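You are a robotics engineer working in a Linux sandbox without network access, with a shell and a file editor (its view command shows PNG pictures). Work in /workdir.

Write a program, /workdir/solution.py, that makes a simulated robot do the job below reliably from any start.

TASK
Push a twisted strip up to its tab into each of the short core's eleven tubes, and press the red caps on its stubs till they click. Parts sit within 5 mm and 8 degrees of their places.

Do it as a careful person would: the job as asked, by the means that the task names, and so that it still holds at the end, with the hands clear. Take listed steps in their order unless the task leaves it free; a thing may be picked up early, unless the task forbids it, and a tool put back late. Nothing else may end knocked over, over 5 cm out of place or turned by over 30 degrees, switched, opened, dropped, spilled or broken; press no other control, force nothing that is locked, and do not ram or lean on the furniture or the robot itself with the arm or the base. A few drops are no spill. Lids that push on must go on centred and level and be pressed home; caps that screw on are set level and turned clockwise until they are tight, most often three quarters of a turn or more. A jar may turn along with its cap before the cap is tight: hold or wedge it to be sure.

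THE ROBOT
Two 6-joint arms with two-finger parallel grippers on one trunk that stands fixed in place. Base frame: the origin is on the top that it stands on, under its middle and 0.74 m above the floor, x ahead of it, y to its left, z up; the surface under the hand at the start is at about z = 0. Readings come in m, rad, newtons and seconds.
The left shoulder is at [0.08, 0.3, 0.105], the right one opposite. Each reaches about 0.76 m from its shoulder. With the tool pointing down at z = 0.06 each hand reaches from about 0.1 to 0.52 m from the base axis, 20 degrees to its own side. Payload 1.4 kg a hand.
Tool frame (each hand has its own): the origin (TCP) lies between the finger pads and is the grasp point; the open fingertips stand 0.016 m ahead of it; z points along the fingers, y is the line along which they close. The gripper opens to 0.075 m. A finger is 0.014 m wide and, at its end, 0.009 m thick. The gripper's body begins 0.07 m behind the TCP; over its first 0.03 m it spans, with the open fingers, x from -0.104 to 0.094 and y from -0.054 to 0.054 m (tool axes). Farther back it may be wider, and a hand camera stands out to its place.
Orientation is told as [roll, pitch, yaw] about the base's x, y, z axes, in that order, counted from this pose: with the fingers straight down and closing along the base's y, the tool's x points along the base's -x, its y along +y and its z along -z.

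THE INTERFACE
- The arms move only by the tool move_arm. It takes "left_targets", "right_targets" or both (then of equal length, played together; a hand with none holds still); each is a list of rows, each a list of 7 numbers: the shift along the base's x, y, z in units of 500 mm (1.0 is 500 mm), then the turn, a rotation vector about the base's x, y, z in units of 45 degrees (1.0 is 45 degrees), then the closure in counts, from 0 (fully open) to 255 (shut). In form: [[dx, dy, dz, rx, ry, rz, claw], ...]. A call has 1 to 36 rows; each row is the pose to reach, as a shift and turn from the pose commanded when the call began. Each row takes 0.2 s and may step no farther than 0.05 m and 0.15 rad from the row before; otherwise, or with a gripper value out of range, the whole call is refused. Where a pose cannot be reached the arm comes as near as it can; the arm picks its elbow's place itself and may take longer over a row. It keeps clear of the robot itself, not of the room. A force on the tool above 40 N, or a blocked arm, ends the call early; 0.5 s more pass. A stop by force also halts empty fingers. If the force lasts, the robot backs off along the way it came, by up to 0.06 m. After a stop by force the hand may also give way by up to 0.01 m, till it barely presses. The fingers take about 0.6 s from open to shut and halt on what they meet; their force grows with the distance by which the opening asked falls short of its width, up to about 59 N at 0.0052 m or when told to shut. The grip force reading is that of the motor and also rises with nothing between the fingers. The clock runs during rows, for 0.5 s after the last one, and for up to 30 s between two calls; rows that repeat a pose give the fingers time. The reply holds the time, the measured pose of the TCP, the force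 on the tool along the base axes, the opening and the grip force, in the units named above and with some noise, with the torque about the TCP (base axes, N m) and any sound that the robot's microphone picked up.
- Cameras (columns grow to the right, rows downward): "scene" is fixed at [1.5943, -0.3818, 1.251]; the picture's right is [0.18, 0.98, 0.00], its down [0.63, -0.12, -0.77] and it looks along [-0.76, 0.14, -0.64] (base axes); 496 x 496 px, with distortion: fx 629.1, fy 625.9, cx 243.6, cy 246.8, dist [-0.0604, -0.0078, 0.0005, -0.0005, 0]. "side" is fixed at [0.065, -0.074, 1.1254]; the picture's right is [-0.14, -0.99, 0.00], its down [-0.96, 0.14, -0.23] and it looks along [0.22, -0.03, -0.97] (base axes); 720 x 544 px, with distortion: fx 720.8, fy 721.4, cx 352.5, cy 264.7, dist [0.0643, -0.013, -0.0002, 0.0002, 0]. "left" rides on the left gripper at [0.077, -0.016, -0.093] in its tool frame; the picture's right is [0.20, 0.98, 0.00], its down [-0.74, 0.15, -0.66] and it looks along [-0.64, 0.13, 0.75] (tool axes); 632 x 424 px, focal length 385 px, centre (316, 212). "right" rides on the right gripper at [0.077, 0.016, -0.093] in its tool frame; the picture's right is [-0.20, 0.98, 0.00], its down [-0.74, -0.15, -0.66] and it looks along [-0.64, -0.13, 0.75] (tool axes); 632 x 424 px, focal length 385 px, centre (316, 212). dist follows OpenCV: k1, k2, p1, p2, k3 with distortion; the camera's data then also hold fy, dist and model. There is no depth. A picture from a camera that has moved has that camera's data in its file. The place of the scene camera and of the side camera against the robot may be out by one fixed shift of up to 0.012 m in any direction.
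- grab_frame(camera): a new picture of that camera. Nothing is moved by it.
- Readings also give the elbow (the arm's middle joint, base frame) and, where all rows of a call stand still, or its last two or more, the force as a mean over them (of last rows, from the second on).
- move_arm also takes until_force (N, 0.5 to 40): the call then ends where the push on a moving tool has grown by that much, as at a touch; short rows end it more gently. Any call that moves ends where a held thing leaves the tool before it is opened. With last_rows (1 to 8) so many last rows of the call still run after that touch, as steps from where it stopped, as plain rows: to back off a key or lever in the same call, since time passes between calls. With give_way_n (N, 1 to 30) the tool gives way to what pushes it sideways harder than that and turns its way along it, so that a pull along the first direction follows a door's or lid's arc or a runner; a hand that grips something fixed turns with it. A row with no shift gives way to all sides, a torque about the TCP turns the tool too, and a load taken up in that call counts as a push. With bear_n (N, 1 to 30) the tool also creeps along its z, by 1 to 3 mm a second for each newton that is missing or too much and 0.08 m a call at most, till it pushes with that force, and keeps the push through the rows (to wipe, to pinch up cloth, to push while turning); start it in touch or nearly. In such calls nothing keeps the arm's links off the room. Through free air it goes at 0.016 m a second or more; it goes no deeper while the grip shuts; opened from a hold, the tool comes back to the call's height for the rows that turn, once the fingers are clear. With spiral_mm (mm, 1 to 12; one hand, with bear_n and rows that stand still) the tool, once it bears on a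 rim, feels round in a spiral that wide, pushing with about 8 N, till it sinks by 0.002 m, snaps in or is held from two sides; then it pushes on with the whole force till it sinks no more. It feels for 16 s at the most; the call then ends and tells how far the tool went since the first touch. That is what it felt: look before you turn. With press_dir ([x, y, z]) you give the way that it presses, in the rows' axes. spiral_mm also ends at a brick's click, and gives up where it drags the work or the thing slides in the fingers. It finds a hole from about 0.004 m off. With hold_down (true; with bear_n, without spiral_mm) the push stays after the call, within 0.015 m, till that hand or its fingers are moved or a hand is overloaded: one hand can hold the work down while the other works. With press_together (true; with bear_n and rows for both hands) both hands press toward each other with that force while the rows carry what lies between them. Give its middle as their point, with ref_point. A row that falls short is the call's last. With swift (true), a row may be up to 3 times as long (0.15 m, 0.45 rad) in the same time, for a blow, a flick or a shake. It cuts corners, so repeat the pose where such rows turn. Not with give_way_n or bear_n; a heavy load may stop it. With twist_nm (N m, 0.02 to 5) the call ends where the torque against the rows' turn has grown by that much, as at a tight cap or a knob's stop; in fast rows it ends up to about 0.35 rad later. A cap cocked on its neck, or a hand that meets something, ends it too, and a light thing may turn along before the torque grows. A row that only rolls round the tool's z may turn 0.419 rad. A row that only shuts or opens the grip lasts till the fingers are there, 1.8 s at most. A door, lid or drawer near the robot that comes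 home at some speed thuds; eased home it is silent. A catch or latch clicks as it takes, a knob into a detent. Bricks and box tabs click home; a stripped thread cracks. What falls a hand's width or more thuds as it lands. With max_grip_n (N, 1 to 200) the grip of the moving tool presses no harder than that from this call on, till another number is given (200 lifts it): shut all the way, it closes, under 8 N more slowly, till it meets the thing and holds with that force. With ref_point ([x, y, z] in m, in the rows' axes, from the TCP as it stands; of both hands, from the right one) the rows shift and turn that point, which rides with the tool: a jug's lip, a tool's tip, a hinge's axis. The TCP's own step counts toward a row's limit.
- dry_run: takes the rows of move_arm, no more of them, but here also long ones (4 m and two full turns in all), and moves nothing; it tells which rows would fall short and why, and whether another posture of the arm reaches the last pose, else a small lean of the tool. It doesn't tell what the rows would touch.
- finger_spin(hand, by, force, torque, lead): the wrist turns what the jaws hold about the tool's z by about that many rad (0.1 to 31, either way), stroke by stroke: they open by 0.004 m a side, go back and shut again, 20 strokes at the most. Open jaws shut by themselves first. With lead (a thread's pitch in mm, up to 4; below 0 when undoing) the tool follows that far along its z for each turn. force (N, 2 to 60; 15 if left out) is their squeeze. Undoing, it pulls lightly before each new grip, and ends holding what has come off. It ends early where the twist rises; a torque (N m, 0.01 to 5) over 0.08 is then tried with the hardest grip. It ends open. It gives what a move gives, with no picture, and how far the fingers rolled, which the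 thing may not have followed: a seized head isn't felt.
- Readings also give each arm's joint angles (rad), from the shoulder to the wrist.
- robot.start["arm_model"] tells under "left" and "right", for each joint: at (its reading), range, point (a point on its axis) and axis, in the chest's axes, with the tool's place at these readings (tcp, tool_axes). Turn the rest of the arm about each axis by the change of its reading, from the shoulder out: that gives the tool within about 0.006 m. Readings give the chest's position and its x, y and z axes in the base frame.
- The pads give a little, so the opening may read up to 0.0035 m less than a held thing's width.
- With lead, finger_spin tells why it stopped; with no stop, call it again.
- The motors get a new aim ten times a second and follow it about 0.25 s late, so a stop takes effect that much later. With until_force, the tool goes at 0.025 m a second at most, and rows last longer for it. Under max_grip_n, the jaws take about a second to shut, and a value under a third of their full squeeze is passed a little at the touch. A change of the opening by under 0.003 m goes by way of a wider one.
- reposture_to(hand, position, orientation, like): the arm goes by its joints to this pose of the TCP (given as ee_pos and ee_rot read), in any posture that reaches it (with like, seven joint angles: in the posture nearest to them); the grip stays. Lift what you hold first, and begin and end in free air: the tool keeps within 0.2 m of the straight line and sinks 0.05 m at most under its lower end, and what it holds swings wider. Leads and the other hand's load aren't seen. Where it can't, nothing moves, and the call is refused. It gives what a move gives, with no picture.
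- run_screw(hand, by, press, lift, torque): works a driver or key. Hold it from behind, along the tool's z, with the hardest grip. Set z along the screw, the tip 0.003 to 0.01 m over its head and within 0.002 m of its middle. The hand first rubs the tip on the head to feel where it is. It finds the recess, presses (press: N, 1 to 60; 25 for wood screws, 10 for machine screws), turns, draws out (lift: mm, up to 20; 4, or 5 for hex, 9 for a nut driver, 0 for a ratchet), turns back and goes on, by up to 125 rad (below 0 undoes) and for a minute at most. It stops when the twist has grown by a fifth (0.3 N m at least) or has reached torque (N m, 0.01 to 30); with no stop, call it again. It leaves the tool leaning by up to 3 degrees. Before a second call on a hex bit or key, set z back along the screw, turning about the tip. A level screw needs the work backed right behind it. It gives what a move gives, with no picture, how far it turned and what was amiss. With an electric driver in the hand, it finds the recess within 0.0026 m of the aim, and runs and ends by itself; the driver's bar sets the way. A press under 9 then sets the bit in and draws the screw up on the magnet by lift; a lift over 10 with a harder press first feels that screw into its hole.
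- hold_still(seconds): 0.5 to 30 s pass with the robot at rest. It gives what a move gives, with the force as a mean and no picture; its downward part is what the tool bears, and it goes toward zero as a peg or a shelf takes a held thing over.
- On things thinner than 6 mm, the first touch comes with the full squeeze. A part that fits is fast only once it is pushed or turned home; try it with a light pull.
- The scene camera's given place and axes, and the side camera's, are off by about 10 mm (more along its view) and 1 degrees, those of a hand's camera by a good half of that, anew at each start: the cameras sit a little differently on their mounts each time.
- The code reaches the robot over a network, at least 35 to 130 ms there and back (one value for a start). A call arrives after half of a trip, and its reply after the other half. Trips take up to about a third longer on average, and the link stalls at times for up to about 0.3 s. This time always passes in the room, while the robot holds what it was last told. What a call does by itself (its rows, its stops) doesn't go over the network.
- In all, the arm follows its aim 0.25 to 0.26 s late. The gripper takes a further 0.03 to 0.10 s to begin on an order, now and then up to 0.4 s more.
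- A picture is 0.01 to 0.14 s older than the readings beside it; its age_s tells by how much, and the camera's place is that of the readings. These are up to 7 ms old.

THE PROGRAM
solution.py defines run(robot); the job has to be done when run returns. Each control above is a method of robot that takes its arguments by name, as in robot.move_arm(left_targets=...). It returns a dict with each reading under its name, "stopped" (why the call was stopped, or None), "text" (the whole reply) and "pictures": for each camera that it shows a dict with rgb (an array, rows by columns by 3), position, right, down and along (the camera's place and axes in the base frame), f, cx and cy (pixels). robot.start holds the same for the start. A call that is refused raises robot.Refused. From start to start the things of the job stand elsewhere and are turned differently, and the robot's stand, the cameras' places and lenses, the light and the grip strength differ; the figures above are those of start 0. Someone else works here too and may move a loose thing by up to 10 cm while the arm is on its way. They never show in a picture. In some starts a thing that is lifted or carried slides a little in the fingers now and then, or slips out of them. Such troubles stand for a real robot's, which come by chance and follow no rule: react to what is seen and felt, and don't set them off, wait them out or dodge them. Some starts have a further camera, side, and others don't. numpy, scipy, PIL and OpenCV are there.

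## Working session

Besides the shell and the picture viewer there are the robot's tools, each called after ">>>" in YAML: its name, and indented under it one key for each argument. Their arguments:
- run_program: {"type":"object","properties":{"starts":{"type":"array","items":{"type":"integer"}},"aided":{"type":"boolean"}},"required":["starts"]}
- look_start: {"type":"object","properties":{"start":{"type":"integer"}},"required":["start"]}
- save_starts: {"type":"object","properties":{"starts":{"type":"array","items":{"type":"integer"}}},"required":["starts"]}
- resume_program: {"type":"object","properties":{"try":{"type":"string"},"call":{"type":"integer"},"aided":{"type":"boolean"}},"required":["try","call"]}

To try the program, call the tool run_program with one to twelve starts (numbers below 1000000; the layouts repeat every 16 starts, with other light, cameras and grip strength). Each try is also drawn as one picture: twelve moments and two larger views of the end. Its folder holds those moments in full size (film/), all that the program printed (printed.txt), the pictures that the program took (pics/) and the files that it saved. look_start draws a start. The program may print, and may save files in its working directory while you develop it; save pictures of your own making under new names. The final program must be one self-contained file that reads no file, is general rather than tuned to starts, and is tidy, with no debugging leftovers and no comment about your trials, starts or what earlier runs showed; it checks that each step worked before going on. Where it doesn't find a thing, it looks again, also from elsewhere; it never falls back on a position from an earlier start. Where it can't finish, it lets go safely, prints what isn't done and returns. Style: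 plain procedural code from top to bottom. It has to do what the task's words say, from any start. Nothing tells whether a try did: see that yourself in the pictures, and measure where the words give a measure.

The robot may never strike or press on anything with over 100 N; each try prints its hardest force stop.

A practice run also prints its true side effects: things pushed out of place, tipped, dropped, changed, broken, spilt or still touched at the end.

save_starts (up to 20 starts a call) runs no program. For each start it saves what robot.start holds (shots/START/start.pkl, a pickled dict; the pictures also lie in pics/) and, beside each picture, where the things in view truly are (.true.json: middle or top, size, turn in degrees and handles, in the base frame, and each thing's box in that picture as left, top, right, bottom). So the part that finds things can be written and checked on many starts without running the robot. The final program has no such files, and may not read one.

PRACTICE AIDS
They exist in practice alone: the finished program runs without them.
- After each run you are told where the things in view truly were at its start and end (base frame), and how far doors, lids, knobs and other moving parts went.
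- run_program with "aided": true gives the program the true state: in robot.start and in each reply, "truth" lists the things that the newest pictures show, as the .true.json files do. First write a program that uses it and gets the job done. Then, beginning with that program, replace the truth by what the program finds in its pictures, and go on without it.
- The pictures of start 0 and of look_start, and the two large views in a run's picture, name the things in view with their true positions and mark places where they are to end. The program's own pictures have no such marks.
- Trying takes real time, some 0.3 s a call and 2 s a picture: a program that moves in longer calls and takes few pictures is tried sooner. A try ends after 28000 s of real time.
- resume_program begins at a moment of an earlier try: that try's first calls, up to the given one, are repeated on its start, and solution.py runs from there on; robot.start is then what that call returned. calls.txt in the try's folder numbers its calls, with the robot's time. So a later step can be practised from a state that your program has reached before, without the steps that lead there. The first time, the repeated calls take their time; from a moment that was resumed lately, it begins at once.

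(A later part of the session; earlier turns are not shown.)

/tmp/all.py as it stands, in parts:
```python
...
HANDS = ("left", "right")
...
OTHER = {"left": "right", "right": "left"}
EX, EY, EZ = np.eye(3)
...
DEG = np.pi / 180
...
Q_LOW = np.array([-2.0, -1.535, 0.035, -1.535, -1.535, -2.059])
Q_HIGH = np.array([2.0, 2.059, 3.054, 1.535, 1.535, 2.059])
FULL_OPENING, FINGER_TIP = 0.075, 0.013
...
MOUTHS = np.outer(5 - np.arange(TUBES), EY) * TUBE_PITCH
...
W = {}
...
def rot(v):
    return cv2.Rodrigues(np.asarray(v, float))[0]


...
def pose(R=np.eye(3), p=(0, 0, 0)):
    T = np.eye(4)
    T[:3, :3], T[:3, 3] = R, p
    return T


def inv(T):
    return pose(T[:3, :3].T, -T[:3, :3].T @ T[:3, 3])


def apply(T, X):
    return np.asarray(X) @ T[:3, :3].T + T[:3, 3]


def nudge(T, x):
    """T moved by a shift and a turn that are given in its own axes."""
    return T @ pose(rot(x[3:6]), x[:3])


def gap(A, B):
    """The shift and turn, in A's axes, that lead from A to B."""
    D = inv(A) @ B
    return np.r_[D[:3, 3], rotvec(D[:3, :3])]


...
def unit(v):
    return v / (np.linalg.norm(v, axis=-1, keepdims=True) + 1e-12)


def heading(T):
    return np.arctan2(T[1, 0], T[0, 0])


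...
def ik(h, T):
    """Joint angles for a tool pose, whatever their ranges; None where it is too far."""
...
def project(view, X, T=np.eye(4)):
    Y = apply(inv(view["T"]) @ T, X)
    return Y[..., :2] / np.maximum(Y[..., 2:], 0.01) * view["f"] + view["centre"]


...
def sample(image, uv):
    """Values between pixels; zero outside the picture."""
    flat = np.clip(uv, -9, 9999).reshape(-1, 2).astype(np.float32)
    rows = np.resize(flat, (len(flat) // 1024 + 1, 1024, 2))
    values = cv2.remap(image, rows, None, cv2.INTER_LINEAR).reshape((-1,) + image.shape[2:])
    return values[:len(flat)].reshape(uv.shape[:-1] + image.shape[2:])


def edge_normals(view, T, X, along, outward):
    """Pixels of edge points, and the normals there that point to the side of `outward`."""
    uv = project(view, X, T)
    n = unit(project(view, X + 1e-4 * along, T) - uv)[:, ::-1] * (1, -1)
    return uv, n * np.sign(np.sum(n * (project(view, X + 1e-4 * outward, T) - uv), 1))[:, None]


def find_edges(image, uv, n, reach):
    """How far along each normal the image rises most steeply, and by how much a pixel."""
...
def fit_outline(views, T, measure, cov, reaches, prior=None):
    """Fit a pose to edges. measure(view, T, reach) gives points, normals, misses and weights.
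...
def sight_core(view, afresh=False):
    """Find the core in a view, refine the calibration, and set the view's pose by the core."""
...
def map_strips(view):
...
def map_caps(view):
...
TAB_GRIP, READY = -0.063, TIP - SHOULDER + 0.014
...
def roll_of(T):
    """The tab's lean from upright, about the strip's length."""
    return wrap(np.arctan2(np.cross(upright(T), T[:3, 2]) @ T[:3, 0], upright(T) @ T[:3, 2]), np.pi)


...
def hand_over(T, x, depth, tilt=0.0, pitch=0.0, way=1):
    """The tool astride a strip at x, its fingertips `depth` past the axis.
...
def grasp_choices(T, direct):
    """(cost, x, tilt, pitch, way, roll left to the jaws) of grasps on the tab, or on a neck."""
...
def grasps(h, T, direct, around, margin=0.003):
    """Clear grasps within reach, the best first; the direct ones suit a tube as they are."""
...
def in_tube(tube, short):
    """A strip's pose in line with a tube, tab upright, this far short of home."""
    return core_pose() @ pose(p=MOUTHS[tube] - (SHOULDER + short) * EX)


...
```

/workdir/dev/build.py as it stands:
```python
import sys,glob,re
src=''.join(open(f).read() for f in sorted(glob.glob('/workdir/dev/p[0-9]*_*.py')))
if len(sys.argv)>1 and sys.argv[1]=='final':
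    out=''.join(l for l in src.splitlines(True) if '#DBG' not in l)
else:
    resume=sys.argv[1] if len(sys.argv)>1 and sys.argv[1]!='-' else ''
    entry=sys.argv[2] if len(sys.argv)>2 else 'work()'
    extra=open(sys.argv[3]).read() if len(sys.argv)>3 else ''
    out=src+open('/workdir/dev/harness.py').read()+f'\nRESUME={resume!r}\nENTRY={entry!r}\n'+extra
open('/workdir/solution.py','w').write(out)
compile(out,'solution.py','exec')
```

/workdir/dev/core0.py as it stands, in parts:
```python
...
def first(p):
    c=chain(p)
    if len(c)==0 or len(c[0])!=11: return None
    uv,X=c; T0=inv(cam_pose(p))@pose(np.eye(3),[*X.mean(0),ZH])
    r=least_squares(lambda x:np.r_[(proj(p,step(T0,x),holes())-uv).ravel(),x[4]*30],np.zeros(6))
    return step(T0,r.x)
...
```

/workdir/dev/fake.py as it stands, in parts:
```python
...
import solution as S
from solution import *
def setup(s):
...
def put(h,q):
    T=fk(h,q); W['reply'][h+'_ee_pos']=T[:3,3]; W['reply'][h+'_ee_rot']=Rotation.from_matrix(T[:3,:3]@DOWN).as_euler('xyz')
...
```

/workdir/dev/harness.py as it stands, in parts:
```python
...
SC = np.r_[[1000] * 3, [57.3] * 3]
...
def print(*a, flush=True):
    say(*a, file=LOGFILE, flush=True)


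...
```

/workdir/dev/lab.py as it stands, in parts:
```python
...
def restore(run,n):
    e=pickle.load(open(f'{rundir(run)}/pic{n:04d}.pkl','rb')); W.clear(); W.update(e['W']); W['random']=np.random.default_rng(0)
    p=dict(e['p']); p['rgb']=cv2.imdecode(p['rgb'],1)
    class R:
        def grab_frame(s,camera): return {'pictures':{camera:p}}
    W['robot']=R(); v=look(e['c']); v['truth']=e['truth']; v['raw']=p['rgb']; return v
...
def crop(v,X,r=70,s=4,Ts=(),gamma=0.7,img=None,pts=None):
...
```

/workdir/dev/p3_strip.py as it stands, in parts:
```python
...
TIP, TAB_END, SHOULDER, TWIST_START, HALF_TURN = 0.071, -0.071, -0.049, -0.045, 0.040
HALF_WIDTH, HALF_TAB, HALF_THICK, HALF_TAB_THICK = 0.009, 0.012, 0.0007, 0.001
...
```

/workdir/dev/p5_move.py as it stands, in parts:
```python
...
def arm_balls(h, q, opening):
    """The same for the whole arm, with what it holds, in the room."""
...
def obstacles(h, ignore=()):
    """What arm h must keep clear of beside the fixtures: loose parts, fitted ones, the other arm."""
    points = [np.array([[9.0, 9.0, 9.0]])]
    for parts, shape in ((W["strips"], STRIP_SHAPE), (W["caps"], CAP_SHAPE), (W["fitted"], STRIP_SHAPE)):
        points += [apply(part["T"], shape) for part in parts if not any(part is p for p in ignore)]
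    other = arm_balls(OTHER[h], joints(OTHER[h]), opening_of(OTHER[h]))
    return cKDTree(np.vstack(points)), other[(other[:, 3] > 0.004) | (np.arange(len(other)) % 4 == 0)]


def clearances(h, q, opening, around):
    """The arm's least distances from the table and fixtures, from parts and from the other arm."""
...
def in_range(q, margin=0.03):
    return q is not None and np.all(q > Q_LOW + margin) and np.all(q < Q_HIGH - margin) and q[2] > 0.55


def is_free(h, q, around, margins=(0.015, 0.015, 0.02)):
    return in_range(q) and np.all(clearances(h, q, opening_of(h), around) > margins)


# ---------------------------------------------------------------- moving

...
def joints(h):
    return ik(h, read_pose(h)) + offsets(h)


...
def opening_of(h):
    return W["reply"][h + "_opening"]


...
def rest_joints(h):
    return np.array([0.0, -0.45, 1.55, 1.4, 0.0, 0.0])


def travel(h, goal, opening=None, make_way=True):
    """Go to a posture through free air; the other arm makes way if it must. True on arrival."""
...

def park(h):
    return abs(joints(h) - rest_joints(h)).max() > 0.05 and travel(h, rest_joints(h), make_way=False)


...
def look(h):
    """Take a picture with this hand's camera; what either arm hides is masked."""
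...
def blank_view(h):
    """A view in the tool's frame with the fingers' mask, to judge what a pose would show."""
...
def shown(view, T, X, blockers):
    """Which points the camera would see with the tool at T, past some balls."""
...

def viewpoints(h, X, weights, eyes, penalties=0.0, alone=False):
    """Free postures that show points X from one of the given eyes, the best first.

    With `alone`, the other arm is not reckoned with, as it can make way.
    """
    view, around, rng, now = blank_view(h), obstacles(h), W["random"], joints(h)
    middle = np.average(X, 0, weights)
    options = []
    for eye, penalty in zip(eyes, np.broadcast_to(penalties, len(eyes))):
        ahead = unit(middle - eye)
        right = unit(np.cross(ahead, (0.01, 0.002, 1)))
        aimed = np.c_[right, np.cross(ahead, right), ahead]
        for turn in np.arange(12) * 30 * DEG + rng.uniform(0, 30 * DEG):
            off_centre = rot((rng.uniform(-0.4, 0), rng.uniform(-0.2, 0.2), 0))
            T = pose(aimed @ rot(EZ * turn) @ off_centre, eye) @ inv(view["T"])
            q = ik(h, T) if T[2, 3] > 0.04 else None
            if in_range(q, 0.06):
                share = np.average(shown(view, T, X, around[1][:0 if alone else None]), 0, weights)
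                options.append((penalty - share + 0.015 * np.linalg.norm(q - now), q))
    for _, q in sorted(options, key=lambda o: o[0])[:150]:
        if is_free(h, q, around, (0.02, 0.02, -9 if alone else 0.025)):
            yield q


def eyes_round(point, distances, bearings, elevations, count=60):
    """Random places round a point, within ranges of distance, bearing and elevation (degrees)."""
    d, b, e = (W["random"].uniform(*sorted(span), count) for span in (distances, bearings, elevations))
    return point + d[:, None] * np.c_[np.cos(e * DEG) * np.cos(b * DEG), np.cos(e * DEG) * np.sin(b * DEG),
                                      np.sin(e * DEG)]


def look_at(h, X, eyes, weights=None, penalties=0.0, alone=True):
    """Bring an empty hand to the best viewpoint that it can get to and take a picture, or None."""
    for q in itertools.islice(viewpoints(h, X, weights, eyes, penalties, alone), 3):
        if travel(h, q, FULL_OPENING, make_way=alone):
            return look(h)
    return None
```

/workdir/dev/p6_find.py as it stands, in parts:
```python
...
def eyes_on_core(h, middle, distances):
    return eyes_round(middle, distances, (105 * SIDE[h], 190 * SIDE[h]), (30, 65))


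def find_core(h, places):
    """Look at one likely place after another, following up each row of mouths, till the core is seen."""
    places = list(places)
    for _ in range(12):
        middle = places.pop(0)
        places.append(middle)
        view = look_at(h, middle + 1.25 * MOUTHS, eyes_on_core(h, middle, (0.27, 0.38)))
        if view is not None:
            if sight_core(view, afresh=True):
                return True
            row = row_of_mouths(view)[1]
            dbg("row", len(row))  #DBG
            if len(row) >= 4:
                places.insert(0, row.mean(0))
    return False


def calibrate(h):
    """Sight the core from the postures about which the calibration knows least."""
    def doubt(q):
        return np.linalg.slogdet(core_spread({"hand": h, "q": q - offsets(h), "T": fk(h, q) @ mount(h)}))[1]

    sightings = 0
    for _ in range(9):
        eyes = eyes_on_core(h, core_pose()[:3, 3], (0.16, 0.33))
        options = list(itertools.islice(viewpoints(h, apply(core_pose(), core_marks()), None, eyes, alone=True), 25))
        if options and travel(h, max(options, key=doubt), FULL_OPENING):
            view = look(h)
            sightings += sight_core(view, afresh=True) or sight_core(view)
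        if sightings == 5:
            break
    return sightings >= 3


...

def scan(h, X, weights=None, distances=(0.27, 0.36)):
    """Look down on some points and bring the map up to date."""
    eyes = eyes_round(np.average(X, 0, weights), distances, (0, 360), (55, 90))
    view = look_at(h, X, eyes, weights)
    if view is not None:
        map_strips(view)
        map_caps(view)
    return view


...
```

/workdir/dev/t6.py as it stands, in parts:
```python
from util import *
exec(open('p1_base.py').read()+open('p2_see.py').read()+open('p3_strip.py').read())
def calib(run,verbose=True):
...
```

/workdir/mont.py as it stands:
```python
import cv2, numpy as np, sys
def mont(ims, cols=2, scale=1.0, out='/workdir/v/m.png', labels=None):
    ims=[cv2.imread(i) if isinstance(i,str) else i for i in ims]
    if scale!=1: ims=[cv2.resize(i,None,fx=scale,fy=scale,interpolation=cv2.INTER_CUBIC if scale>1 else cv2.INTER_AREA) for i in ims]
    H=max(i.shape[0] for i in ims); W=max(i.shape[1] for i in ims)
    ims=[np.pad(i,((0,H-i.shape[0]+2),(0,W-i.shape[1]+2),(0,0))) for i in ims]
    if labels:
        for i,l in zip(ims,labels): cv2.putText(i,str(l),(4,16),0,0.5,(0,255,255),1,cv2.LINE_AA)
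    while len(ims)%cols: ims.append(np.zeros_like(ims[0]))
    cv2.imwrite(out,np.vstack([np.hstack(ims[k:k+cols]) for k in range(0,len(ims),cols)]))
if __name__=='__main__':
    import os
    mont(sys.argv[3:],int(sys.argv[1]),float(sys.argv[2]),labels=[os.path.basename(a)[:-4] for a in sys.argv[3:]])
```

```bash
cd /workdir/dev; python - <<'EOF'
s=open('p3_strip.py').read()
s+='''

def measure_tab(view, T, reach):
    """Edges of a tab in a tube. Its faces mirror the room, so any change of colour counts."""
    eye = apply(inv(T), view["T"][:3, 3]) - (TAB_END, 0, 0)
    X, along = tab_edges(np.sign(eye[1]))
    uv, n = edge_normals(view, T, X, along, unit(X - X.mean(0)))
    use = sample(view["free"], uv) > 0.99
    miss, strength = find_edges(view["rgb"], uv[use], n[use], reach)
    return X[use], n[use], miss, np.clip((strength - 2) / 5, 0, 1)


def tab_edges(near):
    """Points and directions on a tab's top and rear edges, and on the lower one of its near side."""
    xs, zs = np.linspace(TAB_END + 0.001, SHOULDER - 0.002, 12), np.linspace(-0.9, 0.9, 12) * HALF_TAB
    lines = [(np.c_[xs, 0 * xs + y, 0 * xs + z], EX) for y, z in ((1, 1), (-1, 1), (near, -1))]
    lines += [(np.c_[0 * zs + TAB_END, 0 * zs + y, zs / HALF_TAB], EZ) for y in (1, -1)]
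    lines += [(np.array([(TAB_END, y, z) for y in (-0.4, 0, 0.4) for z in (1, -1)]), EY)]
    X = np.vstack([p for p, _ in lines]) * (1, HALF_TAB_THICK, HALF_TAB)
    return X, np.vstack([0 * p + d for p, d in lines])


def find_tab(view, tube, shorts):
    """The pose of the strip in a tube, and the share of its tab's edges that the picture bears out."""
    slope = np.dstack([cv2.Sobel(view["rgb"], -1, *d, scale=1 / 8) * view["free"][..., None] for d in ((1, 0), (0, 1))])
    home = in_tube(tube, 0)
    X, along = tab_edges(np.sign(apply(inv(home), view["T"][:3, 3])[1]))
    shifts = np.array(list(itertools.product(-shorts, np.arange(-2, 2.1, 0.67) / 1000, (-0.0014,))))
    best = []
    for roll in np.arange(-60, 61, 3) * DEG:
        Y = X @ rot(EX * roll).T + shifts[:, None]
        uv = project(view, Y, home)
        n = unit(project(view, Y + 1e-4 * along @ rot(EX * roll).T, home) - uv)[..., ::-1] * (1, -1)
        g = sample(slope[..., :3].copy(), uv) * n[..., :1] + sample(slope[..., 3:].copy(), uv) * n[..., 1:]
        score = np.sqrt(np.minimum(np.linalg.norm(g, axis=2), 12)).mean(1)
        best.append((score.max(), nudge(home, np.r_[shifts[score.argmax()], roll, 0, 0])))
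    T = max(best, key=lambda b: b[0])[1]
    cov = np.diag([0.001, 0.0006, 0.0004, 3 * DEG, 0.2 * DEG, 0.3 * DEG]) ** 2
    T = fit_outline([view], T, measure_tab, cov, (1.5, 1.5, 1.5))[0]
    _, _, miss, weight = measure_tab(view, T, 1.5)
    return T, np.sum(weight * (abs(miss) < 0.8)) / len(X)
'''
open('p3_strip.py','w').write(s)
EOF
cat > t23.py <<'EOF'
from lab import *
ims=[]
for run,n in (('007',78),('007',106),('007',135),('007',136),('009',101),('009',116),('009',121),('009',136)):
    v=restore(run,n); sight_core(v)
    tr=[(x['centre'],x['yaw'],x['tilt']) for x in v['truth'] or [] if x['name'][0]=='t' and abs(x['centre'][2]-0.044)<0.004]
    print(run,n,tr)
    for tube in range(4):
        t=time.time(); T,a=find_tab(v,tube,np.arange(-0.002,0.03,0.001))
        print('   ',tube,gap(in_tube(tube,0),T)*SC,round(a,2),round(time.time()-t,2))
        ims.append(crop(v,apply(T,(-0.06,0,0)),45,2,[(T,measure_tab)]))
mont(ims,8,1)
EOF
python t23.py
```

```text
007 78 [([0.392, 0.135, 0.043], 0.0, 174)]
    0 [-21.051  -0.49   -1.421  -4.44   -0.015  -0.011] 0.83 0.58
    1 [ 0.22  -1.262 -1.317 40.72   0.018 -0.026] 0.39 0.59
    2 [ 1.998 -1.275 -1.425 26.444 -0.009 -0.006] 0.41 0.59
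    3 [ 2.074 -0.621 -1.403 18.2   -0.004 -0.011] 0.36 0.54
007 106 [([0.391, 0.107, 0.043], 0.0, 3), ([0.392, 0.135, 0.043], 0.0, 174)]
    0 [-20.757  -1.251  -1.356  -3.593  -0.004   0.019] 0.76 0.55
    1 [-22.067  -0.18   -1.464  -1.549  -0.025   0.015] 0.8 0.6
    2 [ 0.186 -1.465 -1.387 40.856  0.02   0.046] 0.46 0.61
    3 [ 2.431 -1.927 -1.253 23.259  0.044 -0.024] 0.43 0.65
007 135 [([0.391, 0.107, 0.043], 0.0, 3), ([0.405, 0.08, 0.043], 0.0, 8), ([0.392, 0.135, 0.043], 0.0, 174)]
    0 [-19.991  -1.895  -1.402  -2.377  -0.018  -0.   ] 0.72 0.59
    1 [-22.934  -1.138  -1.37   -0.517  -0.012  -0.004] 0.7 0.59
    2 [-4.007  0.678 -1.421 -7.285 -0.005 -0.051] 0.72 0.59
    3 [ 0.159 -1.175 -1.297 42.583  0.013 -0.054] 0.46 0.62
007 136 [([0.391, 0.107, 0.043], 0.0, 3), ([0.405, 0.08, 0.043], 0.0, 8), ([0.392, 0.135, 0.043], 0.0, 174)]
    0 [-18.311  -1.89   -1.403  -6.407  -0.009  -0.017] 0.57 0.52
    1 [-21.315  -1.721  -1.336  -4.261   0.006  -0.058] 0.55 0.55
    2 [-3.561  1.224 -1.332 -9.532  0.024  0.031] 0.62 0.49
    3 [-20.74    2.298  -1.044 -59.979   0.123  -0.013] 0.61 0.65
009 101 [([0.389, 0.107, 0.043], 0.0, 4), ([0.391, 0.135, 0.043], 0.0, 177)]
    0 [-25.989  -2.061  -1.507   0.99   -0.048   0.055] 0.61 0.56
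    1 [-28.942  -1.989  -1.393  58.554  -0.001  -0.034] 0.4 0.59
    2 [-14.114  -0.602  -1.603  38.405  -0.062   0.013] 0.34 0.63
    3 [-11.889  -1.902  -1.367   4.725   0.017  -0.019] 0.35 0.58
009 116 [([0.409, 0.107, 0.042], 0.0, 15), ([0.391, 0.135, 0.043], 0.0, 177)]
    0 [-26.932  -2.218  -1.559   0.844  -0.062   0.1  ] 0.57 0.61
    1 [-17.067  -1.902  -1.428  59.971  -0.024  -0.011] 0.36 0.48
    2 [ 2.025  0.102 -1.442 48.856 -0.017 -0.019] 0.5 0.5
    3 [-9.94  -1.346 -1.471  8.654 -0.013  0.021] 0.31 0.58
009 121 [([0.409, 0.107, 0.042], 0.0, 15), ([0.391, 0.135, 0.043], 0.0, 177)]
    0 [-19.146  -1.928  -1.529  57.544  -0.049   0.032] 0.35 0.68
    1 [-10.027   0.551  -1.297 -15.129   0.026   0.017] 0.84 0.58
    2 [-6.878 -0.031 -1.294 16.5    0.028  0.005] 0.29 0.59
    3 [-8.09   1.479 -1.439  6.053 -0.026 -0.05 ] 0.41 0.57
009 136 [([0.409, 0.107, 0.042], 0.0, 15), ([0.409, 0.135, 0.043], 0.0, 180)]
    0 [-21.78   -1.319  -1.181  55.019   0.065  -0.055] 0.41 0.6
    1 [ -7.128   0.614  -1.43  -15.105  -0.014  -0.021] 0.78 0.59
    2 [-10.046  -0.093  -1.308  13.572   0.024   0.023] 0.33 0.62
    3 [-8.237  1.298 -1.433  5.261 -0.022  0.002] 0.36 0.62
```

View /workdir/v/m.png

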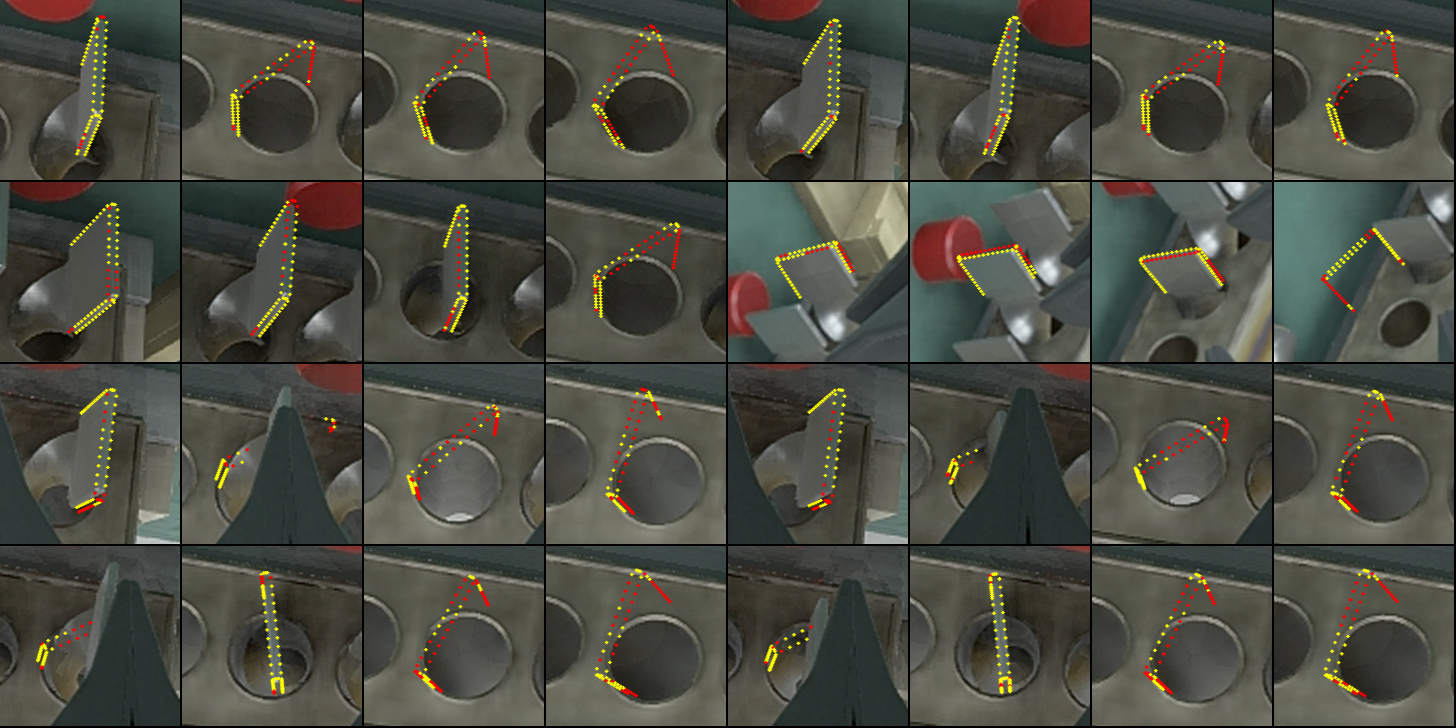

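```bash
cd /workdir/dev; python - <<'EOF'
s=open('p5_move.py').read()
a=s.index("def viewpoints("); b=s.index("def eyes_round(")
s=s[:a]+'''def viewpoints(h, X, weights, eyes, penalties=0.0, way=None):
    """Free postures that show points X from one of the given eyes, the best first.

    The other arm is reckoned with only if its way is given, as tool poses; else it can make room.
    """
    view, (parts, other), rng, now = blank_view(h), obstacles(h), W["random"], joints(h)
    middle = np.average(X, 0, weights)
    options = []
    for eye, penalty in zip(eyes, np.broadcast_to(penalties, len(eyes))):
        ahead = unit(middle - eye)
        right = unit(np.cross(ahead, (0.01, 0.002, 1)))
        aimed = np.c_[right, np.cross(ahead, right), ahead]
        for turn in np.arange(12) * 30 * DEG + rng.uniform(0, 30 * DEG):
            off_centre = rot((rng.uniform(-0.4, 0), rng.uniform(-0.2, 0.2), 0))
            T = pose(aimed @ rot(EZ * turn) @ off_centre, eye) @ inv(view["T"])
            q = ik(h, T) if T[2, 3] > 0.04 else None
            if in_range(q, 0.06):
                share = np.average(shown(view, T, X, other if way else other[:0]), 0, weights)
                options.append((penalty - share + 0.015 * np.linalg.norm(q - now), q))
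    other = np.vstack([other] + [big(arm_balls(OTHER[h], ik(OTHER[h], T), 0.02)) for T in way or ()])
    for _, q in sorted(options, key=lambda o: o[0]):
        if np.all(clearances(h, q, FULL_OPENING, (parts, other)) > (0.02, 0.02, 0.025 if way else -9)):
            yield q


'''+s[b:]
a=s.index("def look_at(")
s=s[:a]+'''def go_to_see(h, X, eyes, weights=None, penalties=0.0, way=None):
    """Bring an empty hand to the best viewpoint that it can get to. True on arrival."""
    options = itertools.islice(viewpoints(h, X, weights, eyes, penalties, way), 4)
    return any(travel(h, q, FULL_OPENING, make_way=not way) for q in options)
'''
s=s.replace('''    other = arm_balls(OTHER[h], joints(OTHER[h]), opening_of(OTHER[h]))
    return cKDTree(np.vstack(points)), other[(other[:, 3] > 0.004) | (np.arange(len(other)) % 4 == 0)]
''','''    return cKDTree(np.vstack(points)), big(arm_balls(OTHER[h], joints(OTHER[h]), opening_of(OTHER[h])))


def big(balls):
    """The large balls and a fourth of the small ones."""
    return balls[(balls[:, 3] > 0.004) | (np.arange(len(balls)) % 4 == 0)]
''')
a=s.index("def is_free("); b=s.index("# ---------------------------------------------------------------- moving")
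s=s[:a]+s[b:]
s=s.replace('''def park(h):''','''def make_room(h, way):
    """Park the other arm if it is near any of these tool poses."""
    around = obstacles(h)
    if any(clearances(h, ik(h, T), FULL_OPENING, around)[2] < 0.015 for T in way):
        park(OTHER[h])


def park(h):''')
open('p5_move.py','w').write(s)
s=open('p6_find.py').read()
s=s.replace('''        view = look_at(h, middle + 1.25 * MOUTHS, eyes_on_core(h, middle, (0.27, 0.38)))
        if view is not None:
''','''        if go_to_see(h, middle + 1.25 * MOUTHS, eyes_on_core(h, middle, (0.27, 0.38))):
            view = look(h)
''')
s=s.replace("None, eyes, alone=True), 25","None, eyes), 25")
s=s.replace('''    view = look_at(h, X, eyes, weights)
    if view is not None:
        map_strips(view)
        map_caps(view)
    return view
''','''    return look_round(h) if go_to_see(h, X, eyes, weights) else None
''')
s=s.replace('''def scan(h,''','''def look_round(h):
    view = look(h)
    map_strips(view)
    map_caps(view)
    return view


def scan(h,''')
open('p6_find.py','w').write(s)
s=open('p3_strip.py').read()
s=s.replace("np.arange(-60, 61, 3) * DEG","np.arange(-45, 46, 3) * DEG")
open('p3_strip.py','w').write(s)
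EOF
cat > t24.py <<'EOF'
from fake import *
np.set_printoptions(precision=3,suppress=True,linewidth=200)
for s,idx in ((1,[(0.345,-0.107)]),(5,[(0.292,0.054)]),(6,[(0.293,-0.598)]),(7,[(0.325,0.272),(0.347,0.008)])):
    setup(s)
    for h in HANDS: put(h,rest_joints(h))
    for p in idx:
        st=min(W['strips'],key=lambda x:np.linalg.norm(x['T'][:2,3]-p)); T=st['T']
        print(s,W['cal'][24:26],T[:3,3],heading(T)/DEG,roll_of(T)/DEG)
        for h in HANDS:
            around=obstacles(h,W['strips']); rows=[]
            for cost,x,tilt,pitch,way,rest in grasp_choices(T,False):
                tool=hand_over(T,x,0.001,tilt,pitch,way); q=ik(h,tool)
                if q is None: continue
                opening = 0.014 + 2 * HALF_TAB * abs(np.sin(rest)) if x == TAB_GRIP else 0.027
                m=min((q-Q_LOW).min(),(Q_HIGH-q).min(),q[2]-0.55)
                c=clearances(h,q,opening,around)
                rows.append((min(m/20,c[0]),x,tilt/DEG,pitch/DEG,way,m,c[0]))
            rows.sort(reverse=True)
            print(h,len(list(grasps(h,T,False,around)))); print(np.array(rows[:3]))
EOF
python build.py; python t24.py
```

```text
(no output)
```

```bash
cd /workdir/dev; sed -i 's/^from solution import \*/from solution import *\nprint=say/' fake.py; python t24.py
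```

```text
1 [ 0.36  -0.073] [ 0.345 -0.107  0.009] -84.0 -47.99999999999999
left 0
[[-0.    -0.021 24.    15.     1.     0.918 -0.   ]
 [-0.001 -0.023 32.     5.     1.     0.748 -0.001]
 [-0.001 -0.021 24.    25.     1.     0.95  -0.001]]
right 0
[[-0.001 -0.023 32.     5.    -1.     0.792 -0.001]
 [-0.001 -0.021 24.     5.    -1.     0.912 -0.001]
 [-0.002  0.017 32.     5.     1.     0.036 -0.002]]
5 [0.31  0.094] [0.292 0.054 0.009] -95.0 -48.000000000000014
left 0
[[ 0.001  0.019 24.     5.     1.     0.921  0.001]
 [-0.001  0.019 24.    15.     1.     0.83  -0.001]
 [-0.001 -0.023 32.     5.     1.     0.736 -0.001]]
right 0
[[-0.     0.019 24.     5.    -1.     0.786 -0.   ]
 [-0.     0.019 24.    15.    -1.     0.86  -0.   ]
 [-0.001 -0.021 24.    15.    -1.     0.827 -0.001]]
6 [ 0.36  -0.156] [ 0.293 -0.598  0.009] -146.0 -74.99999999999999
left 0
[]
right 39
[[ 0.007 -0.022  0.     5.     1.     0.439  0.007]
 [ 0.007  0.018  0.     5.     1.     0.52   0.007]
 [ 0.007  0.018  0.     5.    -1.     0.522  0.007]]
7 [ 0.36  -0.156] [0.325 0.272 0.012] -51.0 -81.0
left 34
[[ 0.009 -0.023  0.    15.     1.     0.777  0.009]
 [ 0.008 -0.021 -8.     5.     1.     0.569  0.008]
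 [ 0.008 -0.023  0.    25.     1.     0.673  0.008]]
right 0
[[-0.001 -0.03  32.    25.    -1.     0.313 -0.001]
 [-0.003 -0.03  32.    15.    -1.    -0.058  0.001]
 [-0.003  0.012 24.    25.    -1.     0.133 -0.003]]
7 [ 0.36  -0.156] [0.347 0.008 0.015] 89.0 0.0
left 0
[[ -0.001  -0.063 -32.      5.     -1.      0.889  -0.001]
 [ -0.001   0.037  -8.     35.     -1.      0.951  -0.001]
 [ -0.001  -0.038 -32.      5.     -1.      0.917  -0.001]]
right 0
[[  0.001   0.039 -16.      5.      1.      0.633   0.001]
 [ -0.001  -0.063 -32.      5.      1.      0.984  -0.001]
 [ -0.001   0.04  -24.     15.      1.      0.98   -0.001]]
```

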